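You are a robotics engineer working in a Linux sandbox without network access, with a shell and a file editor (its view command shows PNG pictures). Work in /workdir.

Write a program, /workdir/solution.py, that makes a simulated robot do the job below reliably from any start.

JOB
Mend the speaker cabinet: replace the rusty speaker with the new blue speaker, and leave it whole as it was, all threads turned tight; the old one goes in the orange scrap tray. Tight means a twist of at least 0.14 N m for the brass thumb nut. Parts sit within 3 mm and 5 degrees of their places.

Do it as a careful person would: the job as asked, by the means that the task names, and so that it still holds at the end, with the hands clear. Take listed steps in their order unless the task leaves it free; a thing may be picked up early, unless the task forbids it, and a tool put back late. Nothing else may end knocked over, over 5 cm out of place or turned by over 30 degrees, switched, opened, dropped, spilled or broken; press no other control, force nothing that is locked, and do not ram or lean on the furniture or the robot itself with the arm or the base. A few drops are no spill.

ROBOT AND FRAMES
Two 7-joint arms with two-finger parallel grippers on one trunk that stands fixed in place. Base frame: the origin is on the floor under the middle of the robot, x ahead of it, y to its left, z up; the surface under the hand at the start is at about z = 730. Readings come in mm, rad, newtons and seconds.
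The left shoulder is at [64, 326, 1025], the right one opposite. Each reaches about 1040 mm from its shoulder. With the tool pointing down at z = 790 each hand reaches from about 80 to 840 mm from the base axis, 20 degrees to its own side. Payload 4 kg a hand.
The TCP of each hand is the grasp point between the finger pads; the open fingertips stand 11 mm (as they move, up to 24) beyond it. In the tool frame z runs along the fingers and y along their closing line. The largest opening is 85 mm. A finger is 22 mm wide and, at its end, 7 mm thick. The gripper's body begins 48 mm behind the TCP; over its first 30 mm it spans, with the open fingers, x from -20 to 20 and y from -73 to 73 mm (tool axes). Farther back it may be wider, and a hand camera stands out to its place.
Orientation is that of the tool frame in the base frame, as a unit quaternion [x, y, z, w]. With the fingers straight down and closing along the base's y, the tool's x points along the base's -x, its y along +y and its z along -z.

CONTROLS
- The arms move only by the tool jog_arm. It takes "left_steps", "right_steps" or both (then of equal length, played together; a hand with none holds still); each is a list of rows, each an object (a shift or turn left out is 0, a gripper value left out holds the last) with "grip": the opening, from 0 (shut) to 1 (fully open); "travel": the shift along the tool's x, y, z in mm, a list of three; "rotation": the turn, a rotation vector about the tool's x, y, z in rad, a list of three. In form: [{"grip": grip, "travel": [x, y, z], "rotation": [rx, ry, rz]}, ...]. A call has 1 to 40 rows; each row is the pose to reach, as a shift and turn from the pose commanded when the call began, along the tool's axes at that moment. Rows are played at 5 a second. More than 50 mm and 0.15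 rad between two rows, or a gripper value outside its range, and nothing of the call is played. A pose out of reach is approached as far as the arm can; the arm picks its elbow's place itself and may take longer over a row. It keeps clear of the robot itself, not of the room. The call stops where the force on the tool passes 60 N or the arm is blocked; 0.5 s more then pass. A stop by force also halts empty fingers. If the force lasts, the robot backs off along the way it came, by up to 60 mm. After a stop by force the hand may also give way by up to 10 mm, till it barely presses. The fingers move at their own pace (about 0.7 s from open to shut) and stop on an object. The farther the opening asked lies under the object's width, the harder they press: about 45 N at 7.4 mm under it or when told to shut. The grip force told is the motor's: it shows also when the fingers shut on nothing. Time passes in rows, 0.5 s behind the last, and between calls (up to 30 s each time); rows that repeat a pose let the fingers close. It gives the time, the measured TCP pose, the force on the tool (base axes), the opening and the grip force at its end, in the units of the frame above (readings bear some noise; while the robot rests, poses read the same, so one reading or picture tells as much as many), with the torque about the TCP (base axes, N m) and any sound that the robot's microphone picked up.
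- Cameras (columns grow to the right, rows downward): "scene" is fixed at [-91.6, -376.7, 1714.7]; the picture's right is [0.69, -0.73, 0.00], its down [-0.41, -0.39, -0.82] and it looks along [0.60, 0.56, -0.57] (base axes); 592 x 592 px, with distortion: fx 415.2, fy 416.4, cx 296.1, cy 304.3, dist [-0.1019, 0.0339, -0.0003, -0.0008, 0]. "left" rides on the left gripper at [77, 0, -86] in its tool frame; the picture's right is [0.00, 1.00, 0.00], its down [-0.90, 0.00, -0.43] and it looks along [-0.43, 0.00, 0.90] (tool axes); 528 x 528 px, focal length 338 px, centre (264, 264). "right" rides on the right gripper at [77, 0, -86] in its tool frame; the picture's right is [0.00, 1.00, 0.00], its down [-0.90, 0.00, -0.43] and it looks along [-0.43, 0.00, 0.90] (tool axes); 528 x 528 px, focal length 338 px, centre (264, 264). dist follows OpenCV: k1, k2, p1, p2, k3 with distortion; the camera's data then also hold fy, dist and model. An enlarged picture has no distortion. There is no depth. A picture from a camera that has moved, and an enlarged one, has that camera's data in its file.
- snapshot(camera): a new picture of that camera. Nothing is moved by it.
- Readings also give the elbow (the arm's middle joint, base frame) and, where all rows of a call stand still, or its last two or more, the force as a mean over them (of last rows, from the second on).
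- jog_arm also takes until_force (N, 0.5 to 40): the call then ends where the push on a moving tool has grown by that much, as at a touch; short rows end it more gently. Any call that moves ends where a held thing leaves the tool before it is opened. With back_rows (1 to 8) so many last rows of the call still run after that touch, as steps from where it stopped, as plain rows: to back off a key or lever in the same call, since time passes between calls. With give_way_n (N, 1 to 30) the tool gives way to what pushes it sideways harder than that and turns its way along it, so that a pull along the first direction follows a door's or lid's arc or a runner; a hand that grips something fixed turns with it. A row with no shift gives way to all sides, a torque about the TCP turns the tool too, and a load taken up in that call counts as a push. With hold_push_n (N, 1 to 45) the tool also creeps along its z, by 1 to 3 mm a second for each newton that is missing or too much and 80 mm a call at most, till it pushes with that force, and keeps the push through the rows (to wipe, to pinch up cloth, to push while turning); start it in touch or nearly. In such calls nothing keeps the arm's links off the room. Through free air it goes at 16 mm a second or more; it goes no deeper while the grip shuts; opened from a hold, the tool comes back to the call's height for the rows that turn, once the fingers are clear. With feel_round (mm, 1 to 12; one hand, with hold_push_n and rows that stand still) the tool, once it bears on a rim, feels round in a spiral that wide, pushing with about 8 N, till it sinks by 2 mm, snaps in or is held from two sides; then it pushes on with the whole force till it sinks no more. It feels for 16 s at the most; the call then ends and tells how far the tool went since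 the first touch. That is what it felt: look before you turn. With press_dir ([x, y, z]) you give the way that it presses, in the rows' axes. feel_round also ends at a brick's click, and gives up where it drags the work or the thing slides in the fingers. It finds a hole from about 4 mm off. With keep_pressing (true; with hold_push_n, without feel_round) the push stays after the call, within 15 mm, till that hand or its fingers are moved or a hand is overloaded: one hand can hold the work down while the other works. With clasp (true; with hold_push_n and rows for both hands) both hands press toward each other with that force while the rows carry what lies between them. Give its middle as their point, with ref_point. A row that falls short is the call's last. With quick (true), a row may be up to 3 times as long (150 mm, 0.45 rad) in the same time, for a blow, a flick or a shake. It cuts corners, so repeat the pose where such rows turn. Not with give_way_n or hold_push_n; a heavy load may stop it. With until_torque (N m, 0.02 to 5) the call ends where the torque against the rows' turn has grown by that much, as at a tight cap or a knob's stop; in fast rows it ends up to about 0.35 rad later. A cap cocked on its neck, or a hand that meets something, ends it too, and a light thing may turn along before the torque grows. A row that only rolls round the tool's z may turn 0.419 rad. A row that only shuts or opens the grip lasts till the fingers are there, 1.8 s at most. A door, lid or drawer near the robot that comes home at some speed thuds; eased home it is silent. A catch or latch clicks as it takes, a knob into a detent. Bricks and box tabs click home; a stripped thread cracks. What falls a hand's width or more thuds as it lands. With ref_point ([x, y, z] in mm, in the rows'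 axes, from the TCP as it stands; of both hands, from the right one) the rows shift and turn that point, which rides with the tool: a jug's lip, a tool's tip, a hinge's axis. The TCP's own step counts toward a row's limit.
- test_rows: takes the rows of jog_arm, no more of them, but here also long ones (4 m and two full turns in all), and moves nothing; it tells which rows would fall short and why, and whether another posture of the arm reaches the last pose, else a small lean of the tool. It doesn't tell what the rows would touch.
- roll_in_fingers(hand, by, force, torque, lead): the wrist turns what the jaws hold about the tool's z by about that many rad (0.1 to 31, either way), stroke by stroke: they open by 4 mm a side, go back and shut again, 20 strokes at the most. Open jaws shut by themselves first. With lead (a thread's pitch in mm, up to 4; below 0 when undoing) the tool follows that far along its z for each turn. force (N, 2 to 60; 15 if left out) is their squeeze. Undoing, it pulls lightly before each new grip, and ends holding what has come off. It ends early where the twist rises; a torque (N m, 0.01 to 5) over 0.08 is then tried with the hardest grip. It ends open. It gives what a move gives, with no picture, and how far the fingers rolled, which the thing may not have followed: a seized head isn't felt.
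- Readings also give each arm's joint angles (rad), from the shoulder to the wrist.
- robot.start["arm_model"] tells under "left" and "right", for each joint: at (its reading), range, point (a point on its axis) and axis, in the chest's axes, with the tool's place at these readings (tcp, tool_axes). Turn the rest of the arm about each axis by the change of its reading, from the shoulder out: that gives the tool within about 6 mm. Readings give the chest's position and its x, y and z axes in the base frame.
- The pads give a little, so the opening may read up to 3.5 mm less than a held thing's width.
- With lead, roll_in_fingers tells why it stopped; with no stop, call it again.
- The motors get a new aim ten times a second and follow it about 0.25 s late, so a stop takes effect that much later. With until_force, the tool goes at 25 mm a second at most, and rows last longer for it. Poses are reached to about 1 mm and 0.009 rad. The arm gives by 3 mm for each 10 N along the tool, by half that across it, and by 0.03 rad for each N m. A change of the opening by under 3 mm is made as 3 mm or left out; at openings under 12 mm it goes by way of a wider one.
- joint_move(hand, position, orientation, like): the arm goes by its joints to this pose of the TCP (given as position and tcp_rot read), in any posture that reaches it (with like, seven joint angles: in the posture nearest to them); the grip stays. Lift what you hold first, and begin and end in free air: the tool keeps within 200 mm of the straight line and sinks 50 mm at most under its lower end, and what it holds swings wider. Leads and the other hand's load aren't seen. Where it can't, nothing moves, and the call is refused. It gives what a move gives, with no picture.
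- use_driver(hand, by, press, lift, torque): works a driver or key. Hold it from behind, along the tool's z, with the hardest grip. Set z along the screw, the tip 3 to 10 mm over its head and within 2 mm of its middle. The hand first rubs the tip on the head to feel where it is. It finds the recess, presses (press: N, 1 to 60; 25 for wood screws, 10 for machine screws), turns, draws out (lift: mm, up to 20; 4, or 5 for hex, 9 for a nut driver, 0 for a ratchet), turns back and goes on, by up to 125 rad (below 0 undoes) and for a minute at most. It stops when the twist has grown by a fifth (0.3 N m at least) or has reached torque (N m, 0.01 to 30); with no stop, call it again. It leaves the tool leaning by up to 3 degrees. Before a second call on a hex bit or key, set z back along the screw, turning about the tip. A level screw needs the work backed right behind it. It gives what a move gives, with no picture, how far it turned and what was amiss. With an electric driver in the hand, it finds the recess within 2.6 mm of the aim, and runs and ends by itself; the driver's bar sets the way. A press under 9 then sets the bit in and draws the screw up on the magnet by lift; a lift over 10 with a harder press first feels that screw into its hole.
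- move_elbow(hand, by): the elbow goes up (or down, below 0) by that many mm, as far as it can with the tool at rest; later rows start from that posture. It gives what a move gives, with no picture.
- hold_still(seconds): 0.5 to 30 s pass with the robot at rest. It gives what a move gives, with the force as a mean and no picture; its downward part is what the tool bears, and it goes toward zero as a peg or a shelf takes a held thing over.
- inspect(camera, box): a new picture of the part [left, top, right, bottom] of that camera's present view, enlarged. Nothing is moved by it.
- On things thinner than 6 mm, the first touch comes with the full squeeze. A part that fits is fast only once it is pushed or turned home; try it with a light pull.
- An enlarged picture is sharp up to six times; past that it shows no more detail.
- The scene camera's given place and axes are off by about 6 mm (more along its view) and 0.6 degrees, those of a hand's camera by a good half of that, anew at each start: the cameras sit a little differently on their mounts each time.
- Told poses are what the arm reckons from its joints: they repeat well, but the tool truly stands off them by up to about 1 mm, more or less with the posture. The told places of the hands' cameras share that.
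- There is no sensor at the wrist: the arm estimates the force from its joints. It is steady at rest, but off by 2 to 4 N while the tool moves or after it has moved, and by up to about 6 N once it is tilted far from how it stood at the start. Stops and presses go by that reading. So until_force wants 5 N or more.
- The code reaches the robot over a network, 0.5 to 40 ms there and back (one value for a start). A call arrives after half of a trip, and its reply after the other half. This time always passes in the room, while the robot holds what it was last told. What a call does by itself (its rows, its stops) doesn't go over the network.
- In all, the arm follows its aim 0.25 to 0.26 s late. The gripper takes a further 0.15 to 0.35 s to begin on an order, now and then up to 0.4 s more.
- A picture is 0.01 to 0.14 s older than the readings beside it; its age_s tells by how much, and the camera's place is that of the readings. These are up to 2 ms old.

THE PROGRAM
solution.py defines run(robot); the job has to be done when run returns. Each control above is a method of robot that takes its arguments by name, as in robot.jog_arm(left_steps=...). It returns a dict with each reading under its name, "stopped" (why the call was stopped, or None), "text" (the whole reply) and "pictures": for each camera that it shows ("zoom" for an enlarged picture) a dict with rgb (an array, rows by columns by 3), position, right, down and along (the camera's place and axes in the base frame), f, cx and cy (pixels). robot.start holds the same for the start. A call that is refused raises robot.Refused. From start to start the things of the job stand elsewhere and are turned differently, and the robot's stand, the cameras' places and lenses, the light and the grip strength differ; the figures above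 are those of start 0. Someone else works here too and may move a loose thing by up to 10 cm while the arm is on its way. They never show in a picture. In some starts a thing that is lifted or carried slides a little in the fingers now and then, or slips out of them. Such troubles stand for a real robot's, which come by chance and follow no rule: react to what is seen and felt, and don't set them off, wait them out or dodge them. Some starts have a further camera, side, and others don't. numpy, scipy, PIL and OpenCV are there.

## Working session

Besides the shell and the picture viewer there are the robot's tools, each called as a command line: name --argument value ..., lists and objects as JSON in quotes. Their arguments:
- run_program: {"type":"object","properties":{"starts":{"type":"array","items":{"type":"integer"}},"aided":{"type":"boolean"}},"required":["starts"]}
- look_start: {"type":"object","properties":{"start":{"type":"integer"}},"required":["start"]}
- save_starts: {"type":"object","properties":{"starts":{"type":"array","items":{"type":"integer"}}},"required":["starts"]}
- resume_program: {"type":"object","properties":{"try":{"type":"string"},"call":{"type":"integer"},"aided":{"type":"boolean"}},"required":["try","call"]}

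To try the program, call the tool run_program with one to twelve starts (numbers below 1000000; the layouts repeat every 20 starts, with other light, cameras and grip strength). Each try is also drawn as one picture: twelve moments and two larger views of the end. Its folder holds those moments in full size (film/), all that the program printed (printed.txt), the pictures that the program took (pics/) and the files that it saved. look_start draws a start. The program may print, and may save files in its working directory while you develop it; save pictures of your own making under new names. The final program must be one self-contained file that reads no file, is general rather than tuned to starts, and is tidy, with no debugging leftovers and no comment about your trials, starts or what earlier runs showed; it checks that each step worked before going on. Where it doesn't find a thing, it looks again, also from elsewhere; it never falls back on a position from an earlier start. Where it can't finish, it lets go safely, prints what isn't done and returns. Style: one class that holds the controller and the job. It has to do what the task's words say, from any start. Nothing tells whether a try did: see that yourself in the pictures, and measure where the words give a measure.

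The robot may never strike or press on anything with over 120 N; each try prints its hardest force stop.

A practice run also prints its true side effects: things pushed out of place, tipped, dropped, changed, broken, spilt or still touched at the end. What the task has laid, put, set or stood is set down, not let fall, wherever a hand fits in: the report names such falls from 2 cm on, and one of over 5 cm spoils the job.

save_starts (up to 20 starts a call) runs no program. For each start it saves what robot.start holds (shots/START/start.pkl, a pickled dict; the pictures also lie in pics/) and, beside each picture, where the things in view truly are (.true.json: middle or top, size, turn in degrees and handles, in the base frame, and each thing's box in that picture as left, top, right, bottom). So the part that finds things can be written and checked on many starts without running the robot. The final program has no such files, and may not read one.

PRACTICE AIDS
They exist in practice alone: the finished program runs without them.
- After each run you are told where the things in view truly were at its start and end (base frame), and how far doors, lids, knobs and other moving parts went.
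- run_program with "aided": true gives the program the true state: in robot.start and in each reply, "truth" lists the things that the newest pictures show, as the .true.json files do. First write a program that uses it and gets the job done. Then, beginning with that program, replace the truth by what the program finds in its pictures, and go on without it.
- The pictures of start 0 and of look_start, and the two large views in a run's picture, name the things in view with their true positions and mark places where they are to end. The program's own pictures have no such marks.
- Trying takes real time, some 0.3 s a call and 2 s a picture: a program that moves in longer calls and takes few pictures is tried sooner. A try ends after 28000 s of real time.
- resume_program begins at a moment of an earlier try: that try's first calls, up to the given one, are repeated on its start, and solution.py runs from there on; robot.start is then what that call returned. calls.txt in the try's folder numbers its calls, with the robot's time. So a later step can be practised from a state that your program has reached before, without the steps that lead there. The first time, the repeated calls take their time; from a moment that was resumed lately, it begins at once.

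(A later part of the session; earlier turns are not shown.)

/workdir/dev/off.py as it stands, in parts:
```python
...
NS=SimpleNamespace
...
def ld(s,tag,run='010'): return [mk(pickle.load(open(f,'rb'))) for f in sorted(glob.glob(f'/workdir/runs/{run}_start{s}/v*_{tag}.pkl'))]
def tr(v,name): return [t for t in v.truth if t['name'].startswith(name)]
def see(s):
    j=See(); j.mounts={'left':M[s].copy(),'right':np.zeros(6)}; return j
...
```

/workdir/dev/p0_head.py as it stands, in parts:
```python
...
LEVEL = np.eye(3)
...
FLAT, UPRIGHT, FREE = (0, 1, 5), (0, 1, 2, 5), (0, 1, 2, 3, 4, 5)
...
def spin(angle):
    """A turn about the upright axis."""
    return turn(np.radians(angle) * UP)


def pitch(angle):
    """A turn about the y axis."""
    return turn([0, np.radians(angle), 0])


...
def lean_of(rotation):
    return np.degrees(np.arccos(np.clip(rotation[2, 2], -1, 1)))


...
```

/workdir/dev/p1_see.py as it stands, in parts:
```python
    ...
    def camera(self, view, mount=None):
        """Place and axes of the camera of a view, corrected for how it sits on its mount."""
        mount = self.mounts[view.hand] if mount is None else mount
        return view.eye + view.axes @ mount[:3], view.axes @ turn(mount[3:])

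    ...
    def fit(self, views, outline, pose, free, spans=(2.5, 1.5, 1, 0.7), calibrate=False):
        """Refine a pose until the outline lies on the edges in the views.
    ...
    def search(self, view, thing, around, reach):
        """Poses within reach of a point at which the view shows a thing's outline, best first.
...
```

View /tmp/a.jpg

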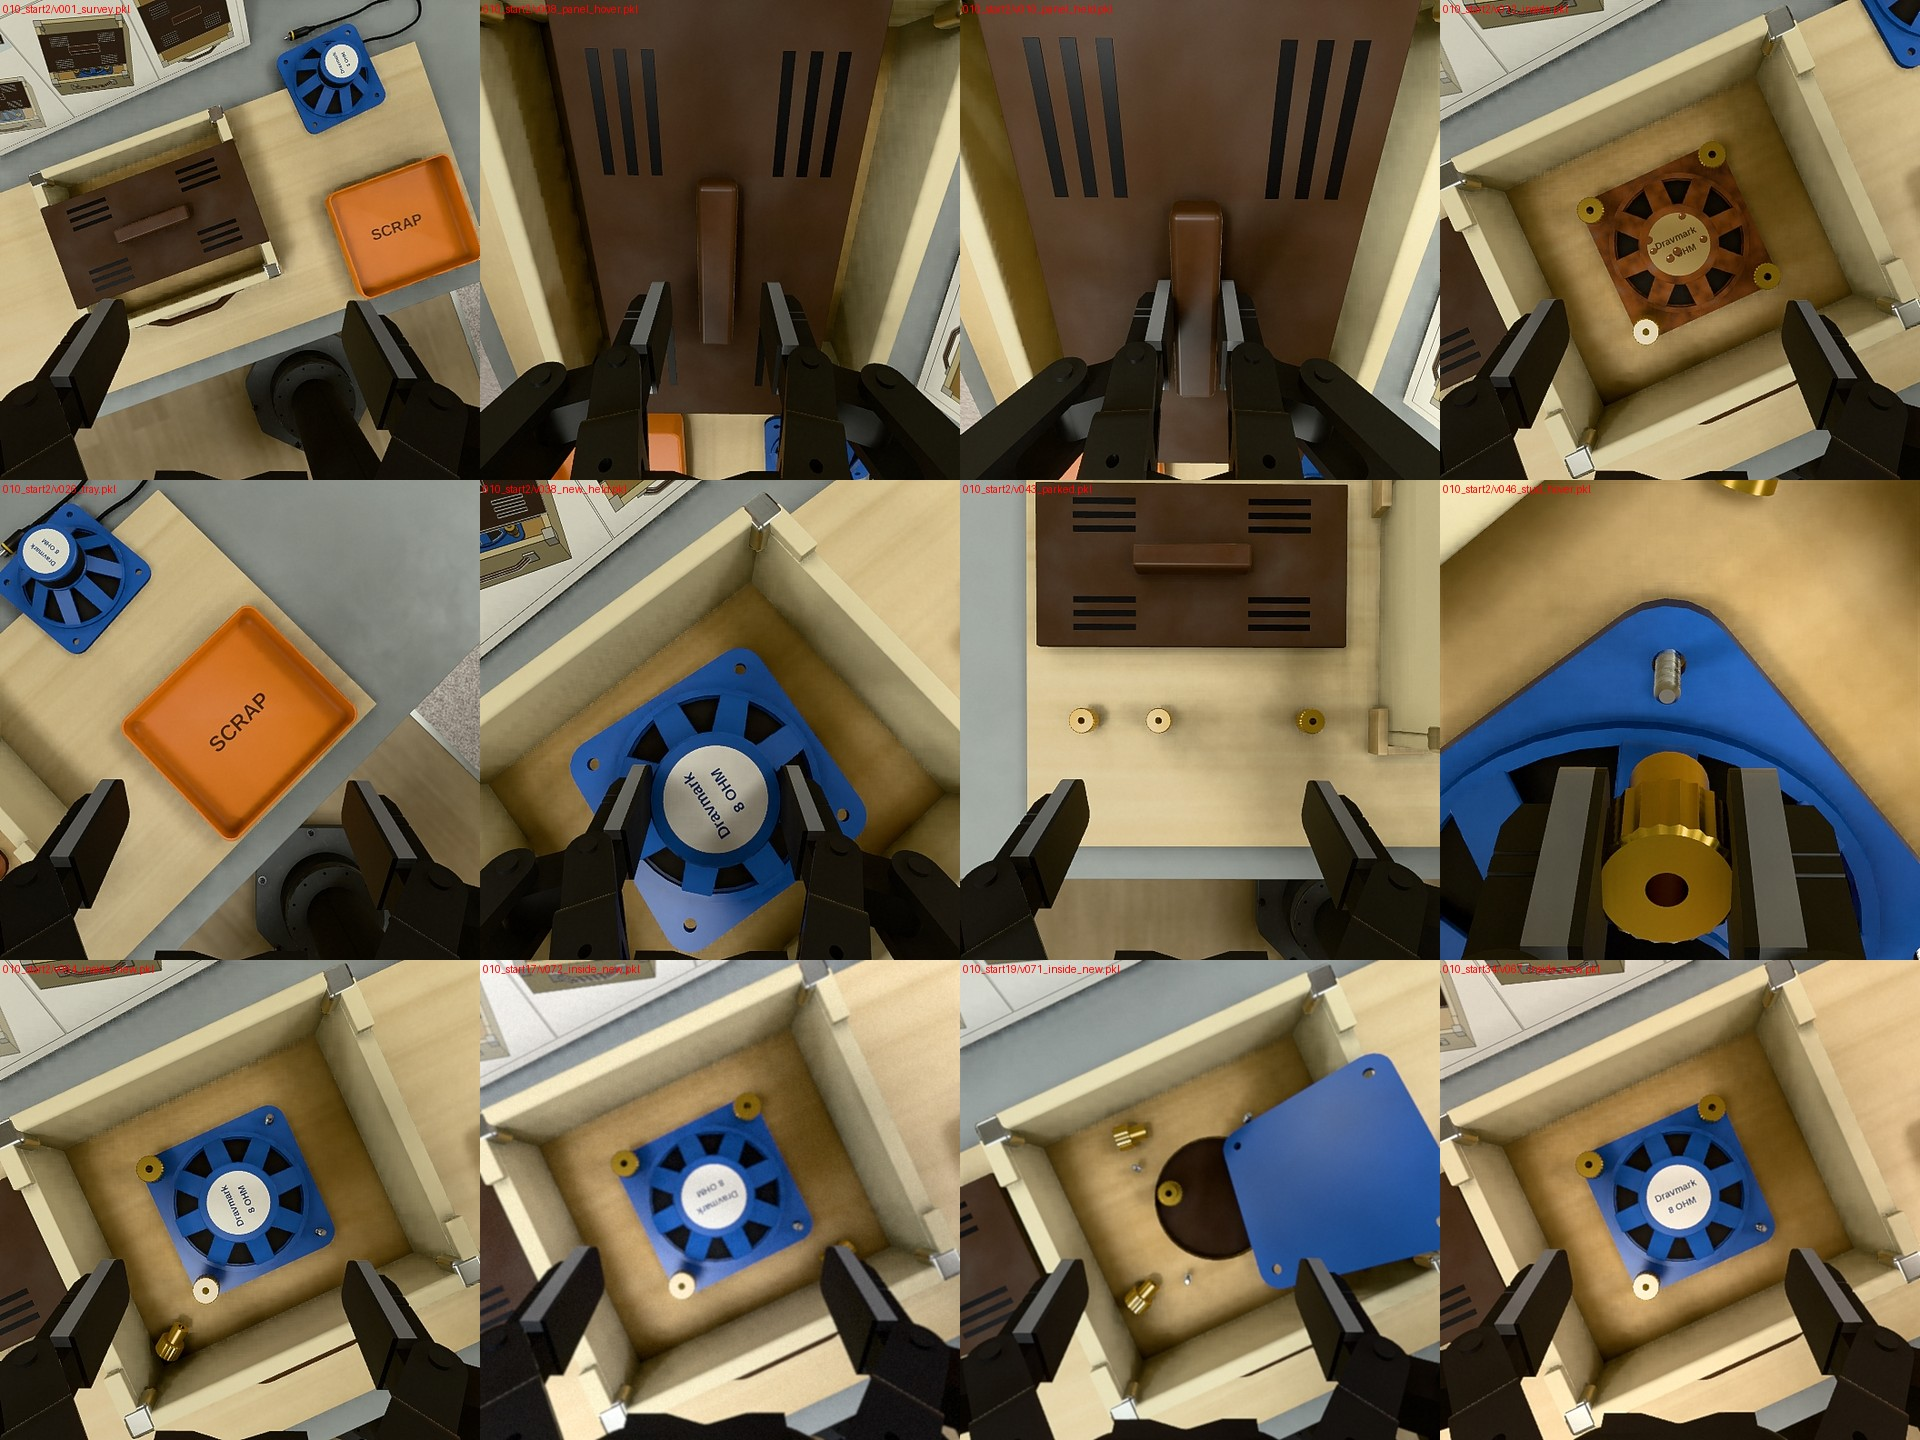

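```bash
cd /workdir/dev && cat > t7.py <<'EOF'
from off import *
def brass(r,g,b): return (b<0.5*g)&(g>0.5*r)|(r>235)
def rests(z):
    return [(z+12,LEVEL),(z+12,pitch(180))]+[(z+10,spin(a)@pitch(90)) for a in range(0,360,20)]
ims=[]
for s in S:
    j=see(s)
    for tag,z in (('parked',742),('inside_new',758),('inside',762)):
        vs=ld(s,tag)
        if not vs: continue
        v=vs[0]
        T=[np.array(t['centre']) for t in tr(v,'brass')]
        eye,axes=j.camera(v); c=eye+axes[:,2]*(z-eye[2])/axes[2,2]
        th=NS(outline=j.nut_outline,cell=1,level=0,radius=20,colour=lambda r,g,b:r>0,rests=lambda p:rests(z))
        t0=time.time(); m=j.search(v,th,c+[0,0,12],140); dt=time.time()-t0
        out=[]
        for sc,(p,R) in m:
            if all(norm(p-o[1][0])>15 for o in out): out.append((sc,(p,R)))
            if len(out)==6: break
        line='%d %s %.1fs n=%d'%(s,tag,dt,len(T))
        for sc,(p,R) in out:
            (p2,R2),q=j.fit([v],j.nut_outline,(p,R),FLAT,(2,1.5,1))
            d=min(norm((p2-t)[:2]) for t in T) if T else 999
            line+=' | %.2f q%.2f l%.0f d%.1f'%(sc,q,lean_of(R),d)
        print(line)
EOF
python3 t7.py
```

```text
2 parked 2.3s n=4 | 0.87 q0.81 l0 d1.3 | 0.77 q0.52 l180 d2.5 | 0.75 q0.81 l0 d1.4 | 0.39 q0.40 l90 d33.4 | 0.34 q0.38 l0 d147.7 | 0.30 q0.18 l90 d79.1
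2 inside_new 3.0s n=3 | 0.76 q0.59 l0 d2.5 | 0.69 q0.63 l0 d1.5 | 0.53 q0.82 l90 d0.4 | 0.42 q0.42 l90 d65.5 | 0.42 q0.45 l90 d90.2 | 0.41 q0.27 l180 d27.1
2 inside 3.7s n=4 | 0.63 q0.60 l0 d0.8 | 0.63 q0.61 l0 d0.6 | 0.63 q0.75 l0 d0.1 | 0.56 q0.63 l0 d0.7 | 0.46 q0.48 l90 d30.9 | 0.44 q0.41 l90 d37.6
3 parked 3.2s n=4 | 0.86 q0.87 l0 d0.3 | 0.84 q0.78 l0 d0.7 | 0.70 q0.52 l180 d0.9 | 0.68 q0.62 l0 d0.5 | 0.33 q0.41 l90 d85.0 | 0.31 q0.35 l90 d79.2
3 inside_new 2.3s n=4 | 0.74 q0.61 l0 d2.0 | 0.74 q0.46 l0 d1.2 | 0.69 q0.57 l0 d2.1 | 0.65 q0.51 l0 d1.2 | 0.45 q0.19 l180 d29.2 | 0.44 q0.10 l180 d35.0
3 inside 2.1s n=4 | 0.74 q0.44 l0 d0.7 | 0.73 q0.46 l0 d0.9 | 0.65 q0.66 l0 d1.3 | 0.61 q0.39 l0 d1.1 | 0.45 q0.29 l180 d33.4 | 0.44 q0.50 l90 d38.5
5 parked 2.8s n=4 | 0.87 q0.86 l0 d0.4 | 0.86 q0.96 l0 d1.1 | 0.78 q0.42 l0 d0.8 | 0.73 q0.79 l0 d0.8 | 0.42 q0.54 l90 d84.6 | 0.31 q0.27 l90 d78.6
5 inside_new 5.6s n=4 | 0.77 q0.59 l0 d1.5 | 0.74 q0.51 l0 d1.9 | 0.73 q0.61 l0 d2.1 | 0.65 q0.51 l0 d0.9 | 0.45 q0.21 l180 d32.0 | 0.44 q0.19 l180 d29.4
5 inside 2.6s n=4 | 0.67 q0.52 l0 d2.1 | 0.65 q0.48 l0 d1.7 | 0.64 q0.59 l0 d1.8 | 0.58 q0.53 l0 d1.9 | 0.47 q0.42 l90 d39.4 | 0.43 q0.44 l90 d36.4
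6 parked 4.4s n=4 | 0.86 q0.79 l0 d0.7 | 0.85 q0.79 l0 d1.2 | 0.78 q0.42 l0 d1.0 | 0.73 q0.70 l0 d2.1 | 0.33 q0.28 l0 d80.6 | 0.32 q0.26 l90 d81.3
6 inside_new 1.6s n=4 | 0.75 q0.61 l0 d1.3 | 0.75 q0.56 l0 d1.7 | 0.74 q0.55 l0 d2.4 | 0.66 q0.51 l0 d1.9 | 0.44 q0.11 l180 d34.8 | 0.42 q0.23 l180 d29.0
6 inside 1.7s n=4 | 0.65 q0.43 l0 d1.0 | 0.65 q0.57 l0 d0.2 | 0.64 q0.50 l0 d0.6 | 0.63 q0.45 l0 d0.6 | 0.46 q0.44 l90 d38.4 | 0.45 q0.45 l90 d38.7
7 parked 1.5s n=4 | 0.87 q0.83 l0 d0.2 | 0.87 q0.90 l0 d0.5 | 0.73 q0.48 l180 d0.9 | 0.71 q0.71 l0 d0.4 | 0.34 q0.34 l0 d80.4 | 0.32 q0.34 l90 d72.2
7 inside_new 1.7s n=4 | 0.75 q0.57 l0 d3.1 | 0.73 q0.57 l0 d2.5 | 0.72 q0.58 l0 d0.6 | 0.63 q0.49 l0 d2.2 | 0.43 q0.43 l90 d28.3 | 0.43 q0.11 l180 d36.8
7 inside 1.9s n=4 | 0.62 q0.55 l0 d0.4 | 0.61 q0.44 l0 d1.1 | 0.60 q0.39 l0 d1.0 | 0.60 q0.59 l0 d0.9 | 0.47 q0.55 l90 d38.2 | 0.43 q0.40 l90 d38.9
8 inside 1.6s n=4 | 0.65 q0.54 l0 d0.2 | 0.64 q0.70 l0 d0.5 | 0.59 q0.54 l0 d0.4 | 0.58 q0.63 l0 d0.9 | 0.44 q0.24 l180 d31.3 | 0.43 q0.45 l90 d38.3
9 parked 1.6s n=4 | 0.88 q0.83 l0 d0.8 | 0.87 q0.88 l0 d1.0 | 0.85 q0.89 l0 d0.9 | 0.75 q0.66 l0 d1.4 | 0.32 q0.39 l90 d78.6 | 0.30 q0.41 l90 d70.7
9 inside_new 1.6s n=3 | 0.76 q0.59 l0 d1.7 | 0.75 q0.64 l0 d1.9 | 0.67 q0.49 l0 d1.8 | 0.46 q0.19 l0 d35.5 | 0.43 q0.21 l180 d28.9 | 0.42 q0.50 l90 d29.9
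9 inside 1.7s n=4 | 0.68 q0.47 l0 d1.4 | 0.68 q0.46 l0 d0.7 | 0.64 q0.62 l0 d0.4 | 0.62 q0.54 l0 d0.7 | 0.47 q0.42 l90 d38.2 | 0.46 q0.39 l180 d34.1
10 parked 2.0s n=4 | 0.88 q0.94 l0 d1.2 | 0.84 q0.67 l0 d1.0 | 0.75 q0.52 l0 d0.7 | 0.74 q0.77 l0 d0.2 | 0.32 q0.39 l90 d76.3 | 0.31 q0.37 l90 d78.9
10 inside_new 1.8s n=4 | 0.75 q0.61 l0 d2.0 | 0.75 q0.67 l0 d1.0 | 0.73 q0.67 l0 d1.3 | 0.67 q0.59 l0 d1.8 | 0.44 q0.29 l180 d37.1 | 0.42 q0.37 l90 d37.4
10 inside 1.8s n=4 | 0.65 q0.61 l0 d0.6 | 0.63 q0.54 l0 d0.3 | 0.60 q0.69 l0 d1.3 | 0.58 q0.54 l0 d1.3 | 0.46 q0.39 l90 d30.3 | 0.46 q0.47 l90 d37.8
11 parked 4.5s n=4 | 0.88 q0.75 l0 d0.9 | 0.86 q0.71 l0 d0.7 | 0.74 q0.70 l0 d0.2 | 0.67 q0.42 l180 d1.0 | 0.35 q0.28 l90 d79.4 | 0.35 q0.40 l90 d83.8
11 inside_new 3.6s n=4 | 0.75 q0.54 l0 d1.2 | 0.74 q0.46 l0 d1.4 | 0.74 q0.51 l0 d2.1 | 0.61 q0.43 l0 d1.2 | 0.45 q0.12 l0 d37.6 | 0.42 q0.13 l180 d34.5
11 inside 3.3s n=4 | 0.69 q0.38 l0 d0.3 | 0.67 q0.62 l0 d0.9 | 0.66 q0.48 l0 d0.7 | 0.65 q0.39 l0 d0.4 | 0.48 q0.10 l180 d34.9 | 0.45 q0.44 l90 d38.1
17 parked 1.5s n=4 | 0.85 q0.85 l0 d0.7 | 0.84 q0.70 l0 d1.1 | 0.75 q0.38 l0 d1.6 | 0.71 q0.53 l0 d2.0 | 0.39 q0.44 l90 d83.7 | 0.33 q0.27 l90 d81.7
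17 inside_new 1.7s n=4 | 0.76 q0.48 l0 d3.6 | 0.74 q0.39 l0 d2.5 | 0.72 q0.50 l0 d1.8 | 0.46 q0.19 l180 d27.2 | 0.44 q0.17 l0 d36.3 | 0.42 q0.15 l180 d64.1
17 inside 1.9s n=4 | 0.77 q0.26 l0 d1.1 | 0.66 q0.36 l0 d0.6 | 0.63 q0.42 l0 d0.1 | 0.60 q0.61 l0 d1.2 | 0.44 q0.39 l90 d36.9 | 0.41 q0.40 l90 d38.4
19 parked 2.1s n=4 | 0.87 q0.85 l0 d1.0 | 0.82 q0.79 l0 d1.0 | 0.72 q0.46 l180 d1.5 | 0.68 q0.64 l0 d1.0 | 0.41 q0.30 l0 d79.0 | 0.33 q0.27 l90 d73.9
19 inside_new 1.6s n=4 | 0.82 q0.46 l0 d0.4 | 0.49 q0.43 l90 d1.3 | 0.44 q0.53 l90 d0.1 | 0.42 q0.22 l180 d37.8 | 0.40 q0.44 l0 d62.6 | 0.36 q0.25 l0 d139.4
19 inside 1.4s n=4 | 0.76 q0.53 l0 d0.3 | 0.72 q0.41 l0 d0.7 | 0.69 q0.42 l0 d0.8 | 0.64 q0.46 l0 d0.6 | 0.44 q0.42 l90 d36.0 | 0.43 q0.39 l90 d30.7
34 parked 2.4s n=4 | 0.88 q0.85 l0 d0.7 | 0.85 q0.86 l0 d0.5 | 0.78 q0.56 l0 d1.1 | 0.73 q0.74 l0 d0.4 | 0.40 q0.48 l90 d83.9 | 0.32 q0.18 l90 d79.3
34 inside_new 1.8s n=4 | 0.78 q0.57 l0 d1.7 | 0.75 q0.59 l0 d2.6 | 0.68 q0.51 l0 d0.7 | 0.44 q0.44 l90 d64.6 | 0.43 q0.42 l90 d36.4 | 0.43 q0.26 l180 d29.6
34 inside 1.4s n=4 | 0.63 q0.50 l0 d0.7 | 0.61 q0.46 l0 d0.6 | 0.60 q0.71 l0 d0.3 | 0.54 q0.50 l0 d0.2 | 0.44 q0.50 l90 d38.5 | 0.44 q0.40 l90 d36.7
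```

```bash
cd /workdir/runs && for d in 009_start* 010_start* 011_start*; do echo "== $d"; grep -n "left the tool" $d/printed.txt | cut -c1-150; done; sed -n 1,5p 010_start9/calls.txt; tail -30 010_start9/printed.txt | cut -c1-220
```

```text
== 009_start0
== 009_start1
== 009_start14
== 010_start10
== 010_start11
== 010_start17
== 010_start19
377: 802.0 move  [632.9 139.4 798.4] 21/0 err [0. 0. 0.] [-0.1 -0.2  0. ] F [-1.5, 0.2, 0.4] Tz 0.02 g 0.0 35.5 q4,7 1.203 -0.838 ['stops so far: 1', 
== 010_start2
166: 390.2 move  [610.  244.4 861.9] 64/0 err [0. 0. 0.] [-0.3  0.1 -0. ] F [0.6, -1.5, -0.6] Tz 0.07 g 0.0 16.9 q4,7 1.381 -0.834 ['stopped in row 9 
440: 925.9 move  [590.9 329.7 864.5] 0/0 err [0. 0. 0.] [ 0.2 -0.2 -0. ] F [-0.3, -0.7, -1.9] Tz -0.02 g 0.0 36.2 q4,7 1.489 0.457 ['stops so far: 1',
== 010_start3
== 010_start34
== 010_start5
== 010_start6
== 010_start7
== 010_start8
45:  76.8 roll  [633.7 189.1 795.1] -114/0 err [0. 0. 0.] [-0.1 -0.2 -0. ] F [-0.1, -2.5, -2.3] Tz 0.05 g 19.1 20.2 q4,7 1.262 1.525 ['stopped in row 
103: 224.9 move  [623.7 246.3 862.6] -139/0 err [0. 0. 0.] [ 0.  -0.1  0. ] F [-2.4, -1.7, -2.3] Tz -0.02 g 0.0 29.2 q4,7 1.283 1.773 ['stopped in row
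== 010_start9
119: 275.7 move  [602.8 424.1 862.5] 14/0 err [0. 0. 0.] [-0.2  0.1 -0. ] F [1.7, 1.3, 0.1] Tz -0.05 g 0.0 12.3 q4,7 1.393 0.175 ['stopped in row 17 (
339: 720.9 move  [619.1 399.8 854.6] -0/0 err [0. 0. 0.] [0.2 0.1 0. ] F [1.2, 0.9, -1.4] Tz -0.11 g 0.0 34.7 q4,7 1.354 0.529 ['stopped in row 2 (lef
== 011_start19
1 14.9 s joint_move
2 23.8 s joint_move
3 23.8 s snapshot
4 25.3 s jog_arm
5 26.3 s hold_still
1030.4 rif   [729.9  90.9 796.1] -51/0 err [0. 0. 0.] [-0.2 -0.2  0. ] F [0.6, 2.1, -0.8] Tz 0.0 g 29.1 0.0 q4,7 0.489 0.681 ['fingers rolled: 0.175', 'strokes: 2', 'stopped: the twist at the wrist rose to the torque ask
    true brass thumb nut [730.0, 91.0, 774.0] -117.0 0
1032.1 move  [730.  91. 869.] -51/0 err [ 0.  0. -1.] [0.3 0.  0. ] F [0.4, 1.2, 0.0] Tz 0.06 g 29.1 0.0 q4,7 0.291 0.625 
1034.3 move  [652.6 153.1 899.3] -25/25 err [ 0.2 -0.2 -0.2] [ 0.   0.  -0.1] F [1.4, 2.0, 0.7] Tz 0.03 g 85.1 0.1 q4,7 1.632 0.759 
    true cream speaker cabinet [670.0, 140.0, 779.0] -90.0 0
1036.3 move  [684.7 424.5 904.9] 0/25 err [ 1.  -0.5 -0.6] [-0.2 -0.1 -0.6] F [1.8, 1.3, -0.1] Tz -0.03 g 85.1 0.0 q4,7 1.574 0.799 
    true brown back panel [714.0, 425.0, 757.0] -90.0 0
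1040.0 move  [714.9 424.5 820.5] 90/0 err [ 0.9 -0.5  0.5] [ 0.1  0.2 -0.4] F [0.8, 2.1, -0.7] Tz 0.03 g 38.4 0.2 q4,7 0.876 -1.038 
    true brown back panel [714.0, 425.0, 757.0] -90.0 0
1041.4 move  [714.9 425.1 781.6] 90/0 err [ 0.9  0.1 -0.4] [ 0.1  0.2 -0.4] F [-0.1, 3.0, -0.4] Tz 0.0 g 38.4 0.1 q4,7 0.906 -1.016 
1042.7 grip  [714.8 425.3 782.2] 90/0 err [0.8 0.3 0.2] [ 0.1  0.2 -0.4] F [-0.3, 3.7, -0.3] Tz -0.02 g 17.9 43.5 q4,7 0.908 -1.016 
1043.7 move  [714.3 425.3 861.5] 90/0 err [ 0.3  0.3 -0.5] [ 0.2  0.3 -0.4] F [0.5, 0.6, -3.3] Tz -0.03 g 17.9 43.4 q4,7 0.822 -1.065 
1046.2 move  [680.6 139.4 861.7] 90/0 err [-0.4 -0.6 -0.3] [ 0.2  0.2 -0.4] F [1.1, 2.1, -1.6] Tz -0.05 g 17.9 44.1 q4,7 0.904 -1.464 
1046.9 move  [681.3 140.1 862.7] 90/0 err [0.3 0.1 0.7] [ 0.2 -0.3  0.2] F [0.5, 2.3, -1.9] Tz 0.04 g 17.9 44.0 q4,7 0.916 -1.466 
    true brown back panel [682.0, 140.0, 837.0] -90.0 0
1049.8 move  [681.  141.1 846.1] 90/0 err [0.  1.1 0. ] [-0.6 -0.6  0.2] F [1.2, 1.7, 0.0] Tz 0.08 g 17.9 43.4 q4,7 0.96 -1.443 ["stopped in row 11 (left hand): the force on the tool changed by as much as was asked; the 
    true brown back panel [682.0, 140.0, 821.0] -90.0 1
1050.7 move  [681.3 141.  846.1] 90/0 err [0.3 1.  4. ] [-0.6 -0.3  0.2] F [-1.9, 4.2, 4.7] Tz 0.06 g 17.9 43.8 q4,7 0.948 -1.449 
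1051.7 move  [681.4 140.9 846.1] 90/0 err [0.4 0.9 8. ] [-0.5 -0.3  0.2] F [-3.5, 4.7, 8.8] Tz -0.02 g 17.9 44.1 q4,7 0.946 -1.449 
1052.6 move  [681.4 140.9 846.1] 90/0 err [ 0.4  0.9 12. ] [-0.6 -0.4  0.2] F [-5.3, 5.0, 14.5] Tz 0.02 g 17.9 43.6 q4,7 0.946 -1.45 
1053.6 move  [681.4 140.9 846.1] 90/0 err [ 0.4  0.9 16. ] [-0.6 -0.4  0.2] F [-7.2, 5.5, 20.2] Tz 0.02 g 17.9 43.8 q4,7 0.946 -1.45 
1054.5 move  [681.5 140.8 846.1] 90/0 err [ 0.5  0.8 20. ] [-0.5 -0.5  0.2] F [-9.2, 5.9, 25.6] Tz 0.0 g 17.9 44.1 q4,7 0.946 -1.45 
1055.4 move  [681.4 140.6 846. ] 90/0 err [ 0.4  0.6 23.9] [-0.5 -0.5  0.2] F [-10.5, 5.3, 31.1] Tz 0.05 g 17.9 43.4 q4,7 0.948 -1.45 
1056.4 move  [681.5 140.6 845.9] 90/0 err [ 0.5  0.6 27.8] [-0.6 -0.6  0.2] F [-12.9, 5.9, 36.6] Tz 0.05 g 17.9 43.6 q4,7 0.949 -1.45 
1057.3 move  [681.9 140.5 844.4] 90/0 err [ 0.9  0.5 30.3] [-0.6 -0.6  0.2] F [-14.6, 6.8, 40.8] Tz -0.03 g 17.9 43.8 q4,7 0.953 -1.449 
1058.1 move  [682.3 140.3 844.9] 90/0 err [ 0.4 -0.2  0.5] [-0.6 -0.2  0.2] F [0.5, 2.7, 0.1] Tz -0.02 g 17.9 43.8 q4,7 0.942 -1.454 
1059.4 grip  [681.8 141.4 845.1] 90/0 err [-0.1  0.9  0.7] [-0.1 -0.2  0.2] F [1.4, 1.3, -0.4] Tz 0.08 g 40.3 0.0 q4,7 0.937 -1.459 
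1060.3 move  [681.7 141.3 904.7] 90/0 err [-0.2  0.8  0.3] [-0.1 -0.2  0.2] F [0.0, 1.9, -0.8] Tz 0.05 g 40.3 0.0 q4,7 0.845 -1.497 
1064.7 move  [652.4 153.6 965.9] -25/25 err [-0.2  0.4 -0.6] [-0.1 -0.2  0.3] F [1.6, 2.3, 0.4] Tz -0.29 g 85.1 0.0 q4,7 1.546 0.646 
    true brown back panel [681.0, 141.0, 819.0] -90.0 0
```

```bash
cd /workdir/runs && for s in 17 34 9; do echo "== $s"; grep -n -B9 -A1 "^lost" 010_start$s/printed.txt | cut -c1-130; done; grep -B7 -A6 "left the tool" 010_start9/printed.txt | cut -c1-130 | head -40
```

```text
== 17
== 34
474-    true brass thumb nut [607.0, 310.0, 755.0] 139.0 84
475-1016.8 move  [606.9 309.7 774.9] 0/0 err [-0.1 -0.3 -1.1] [-0.1 -0.2 -0.1] F [-1.2, -0.2, -0.9] Tz -0.01 g 36.0 0.1 q4,7 1.468
476-1018.2 grip  [606.7 309.8 774.7] 0/0 err [-0.3 -0.2 -1.3] [-0.1 -0.2 -0.1] F [-1.5, 0.2, -0.5] Tz 0.01 g 0.0 41.6 q4,7 1.468 -
477-1019.2 move  [606.4 309.9 860.8] 0/0 err [-0.6 -0.1 -1.2] [-0.2 -0.2 -0.1] F [-0.9, 0.3, -1.7] Tz -0.03 g 0.0 42.3 q4,7 1.403 
478-1023.0 move  [630.4 -10.5 861.3] 124/0 err [-0.6 -0.5 -0.7] [-0.3 -0.1 -0. ] F [-1.1, 0.3, -1.2] Tz -0.18 g 0.0 42.0 q4,7 0.80
479-1023.9 move  [629.9 -10.5 837.4] 124/0 err [-1.1 -0.5 -0.6] [-0.3  0.  -0.2] F [-0.5, -0.4, -2.2] Tz -0.15 g 0.0 41.8 q4,7 0.8
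480-1024.8 move  [631.9  -9.6 838.3] 124/0 err [0.9 0.4 0.3] [ 0.3 -0.3 -0.2] F [-1.1, -0.4, -1.6] Tz -0.05 g 0.0 42.4 q4,7 0.827 
481-1025.6 move  [630.5  -9.9 837.7] 124/0 err [-0.5  0.1 -0.3] [-0.3  0.   0.5] F [-0.7, 0.7, -1.0] Tz -0.06 g 0.0 41.5 q4,7 0.84
482-    true brass thumb nut [631.0, 88.0, 774.0] -112.0 0
483:lost
484-nut [729. -10. 779.] 15 -84.94064387480991 31.059356125190092
== 9
336-    true brass thumb nut [619.0, 398.0, 754.0] -173.0 0
337- 719.0 move  [610.9 414.9 788.9] 0/0 err [ 1.4 -0.1  1.2] [-0.2 -0.2 -0.2] F [0.8, 2.1, 2.0] Tz -0.11 g 35.8 0.7 q4,7 1.44 0.6
338- 720.1 grip  [611.1 415.  789.9] 0/0 err [1.6 0.  2.2] [ 0.1  0.  -0.3] F [1.1, 1.3, 3.6] Tz -0.11 g 0.0 34.3 q4,7 1.435 0.616
339- 720.9 move  [619.1 399.8 854.6] -0/0 err [0. 0. 0.] [0.2 0.1 0. ] F [1.2, 0.9, -1.4] Tz -0.11 g 0.0 34.7 q4,7 1.354 0.529 ['s
340- 725.1 move  [729.9 189.3 862. ] 143/0 err [-0.1  0.3  0. ] [0.3 0.  0.2] F [0.7, 2.2, 1.2] Tz -0.05 g 0.0 34.5 q4,7 0.646 -2.
341- 725.8 move  [730.5 188.8 839.1] 143/0 err [ 0.5 -0.2  1.1] [0.  0.  0.1] F [0.0, 1.3, 0.2] Tz 0.07 g 0.0 34.5 q4,7 0.688 -2.3
342- 726.6 move  [729.5 189.1 836.5] 143/0 err [-0.5  0.1 -1.5] [0.1 0.1 0.1] F [-0.1, 0.8, -0.7] Tz 0.04 g 0.0 34.5 q4,7 0.698 -2
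343- 727.3 move  [730.1 188.7 838.6] 143/0 err [ 0.1 -0.3  0.6] [0.1 0.1 0.1] F [0.6, 1.2, -0.6] Tz 0.07 g 0.0 34.9 q4,7 0.689 -2.
344-    true brass thumb nut [632.0, 190.0, 774.0] -88.0 0
345:lost
346-nut [632.  91. 779.] 0 -177.67674124603582 132.32325875396418
 268.4 roll  [729.9 188.  802.4] 143/0 err [-0.1 -1.   1.6] [0.  0.  0.2] F [0.6, 2.3, 0.5] Tz 0.02 g 18.2 24.4 q4,7 0.73 -2.419 
 269.4 move  [729.7 188.2 807.1] 143/0 err [-0.3 -0.8  1.3] [0.  0.  0.1] F [1.5, 2.5, -1.3] Tz -0.01 g 18.2 23.9 q4,7 0.728 -2.41
turns 6.027777777777778
 270.3 grip  [729.7 188.2 807. ] 143/0 err [-0.3 -0.8  1.2] [0.  0.  0.1] F [1.5, 2.5, -1.4] Tz 0.0 g 18.2 44.0 q4,7 0.728 -2.419 
 271.0 move  [729.7 188.6 836.8] 143/0 err [-0.3 -0.4  1. ] [0.  0.1 0.2] F [1.1, 1.7, -1.0] Tz -0.2 g 18.2 44.4 q4,7 0.689 -2.436
    true brass thumb nut [730.0, 189.0, 813.0] -61.0 0
 271.8 move  [729.  189.3 863.3] 143/0 err [-1.   0.3  1.3] [0.  0.1 0.2] F [1.7, 3.0, -1.6] Tz 0.07 g 18.2 44.1 q4,7 0.653 -2.452
 275.7 move  [602.8 424.1 862.5] 14/0 err [0. 0. 0.] [-0.2  0.1 -0. ] F [1.7, 1.3, 0.1] Tz -0.05 g 0.0 12.3 q4,7 1.393 0.175 ['sto
 276.6 move  [590.2 449.9 785.6] 14/0 err [ 0.2 -0.1 -0.4] [-0.3  0.2 -0. ] F [1.3, 2.1, -0.1] Tz 0.03 g 0.0 35.7 q4,7 1.484 0.257
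    true brass thumb nut [619.0, 398.0, 754.0] -173.0 0
 278.6 move  [589.8 450.4 765.9] 14/0 err [-0.2  0.4 -0.1] [-0.1  0.1  0.1] F [1.8, 2.7, 0.7] Tz 0.09 g 0.0 35.7 q4,7 1.494 0.264 
 279.9 grip  [589.7 450.4 765.8] 14/0 err [-0.3  0.4 -0.2] [-0.1  0.1  0.1] F [1.3, 2.5, 0.2] Tz 0.11 g 32.0 0.0 q4,7 1.494 0.265 
 281.2 move  [590.3 449.7 870.5] 14/0 err [ 0.3 -0.3  0.5] [-0.1  0.1  0.1] F [1.2, 2.3, -0.3] Tz -0.1 g 32.0 0.0 q4,7 1.414 0.208
nut [632.  91. 774.] 0 -177.67674124603582 132.32325875396418
--
 713.2 move  [631.4 189.5 871.2] -21/0 err [-0.6  0.5  1.2] [ 0.1 -0.1  0.1] F [0.1, 1.2, -0.7] Tz 0.05 g 28.2 0.1 q4,7 1.225 0.46
nut [730. 189. 779.] 0 -166.88434814197453 143.11565185802547
 715.0 move  [590.8 450.1 870.6] 0/0 err [0.8 0.1 0.6] [-0.3 -0.2 -0.3] F [1.0, 1.4, -0.4] Tz 0.02 g 35.8 0.1 q4,7 1.422 0.644 
 716.0 move  [590.5 450.6 812.2] 0/0 err [0.5 0.6 0.2] [-0.1 -0.1 -0.2] F [2.4, 2.2, -0.3] Tz 0.04 g 35.8 0.0 q4,7 1.48 0.696 
    true brass thumb nut [619.0, 398.0, 754.0] -173.0 0
 719.0 move  [610.9 414.9 788.9] 0/0 err [ 1.4 -0.1  1.2] [-0.2 -0.2 -0.2] F [0.8, 2.1, 2.0] Tz -0.11 g 35.8 0.7 q4,7 1.44 0.625 [
 720.1 grip  [611.1 415.  789.9] 0/0 err [1.6 0.  2.2] [ 0.1  0.  -0.3] F [1.1, 1.3, 3.6] Tz -0.11 g 0.0 34.3 q4,7 1.435 0.616 
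 720.9 move  [619.1 399.8 854.6] -0/0 err [0. 0. 0.] [0.2 0.1 0. ] F [1.2, 0.9, -1.4] Tz -0.11 g 0.0 34.7 q4,7 1.354 0.529 ['stopp
 725.1 move  [729.9 189.3 862. ] 143/0 err [-0.1  0.3  0. ] [0.3 0.  0.2] F [0.7, 2.2, 1.2] Tz -0.05 g 0.0 34.5 q4,7 0.646 -2.405 
 725.8 move  [730.5 188.8 839.1] 143/0 err [ 0.5 -0.2  1.1] [0.  0.  0.1] F [0.0, 1.3, 0.2] Tz 0.07 g 0.0 34.5 q4,7 0.688 -2.375 
 726.6 move  [729.5 189.1 836.5] 143/0 err [-0.5  0.1 -1.5] [0.1 0.1 0.1] F [-0.1, 0.8, -0.7] Tz 0.04 g 0.0 34.5 q4,7 0.698 -2.372
 727.3 move  [730.1 188.7 838.6] 143/0 err [ 0.1 -0.3  0.6] [0.1 0.1 0.1] F [0.6, 1.2, -0.6] Tz 0.07 g 0.0 34.9 q4,7 0.689 -2.375 
    true brass thumb nut [632.0, 190.0, 774.0] -88.0 0
lost
```

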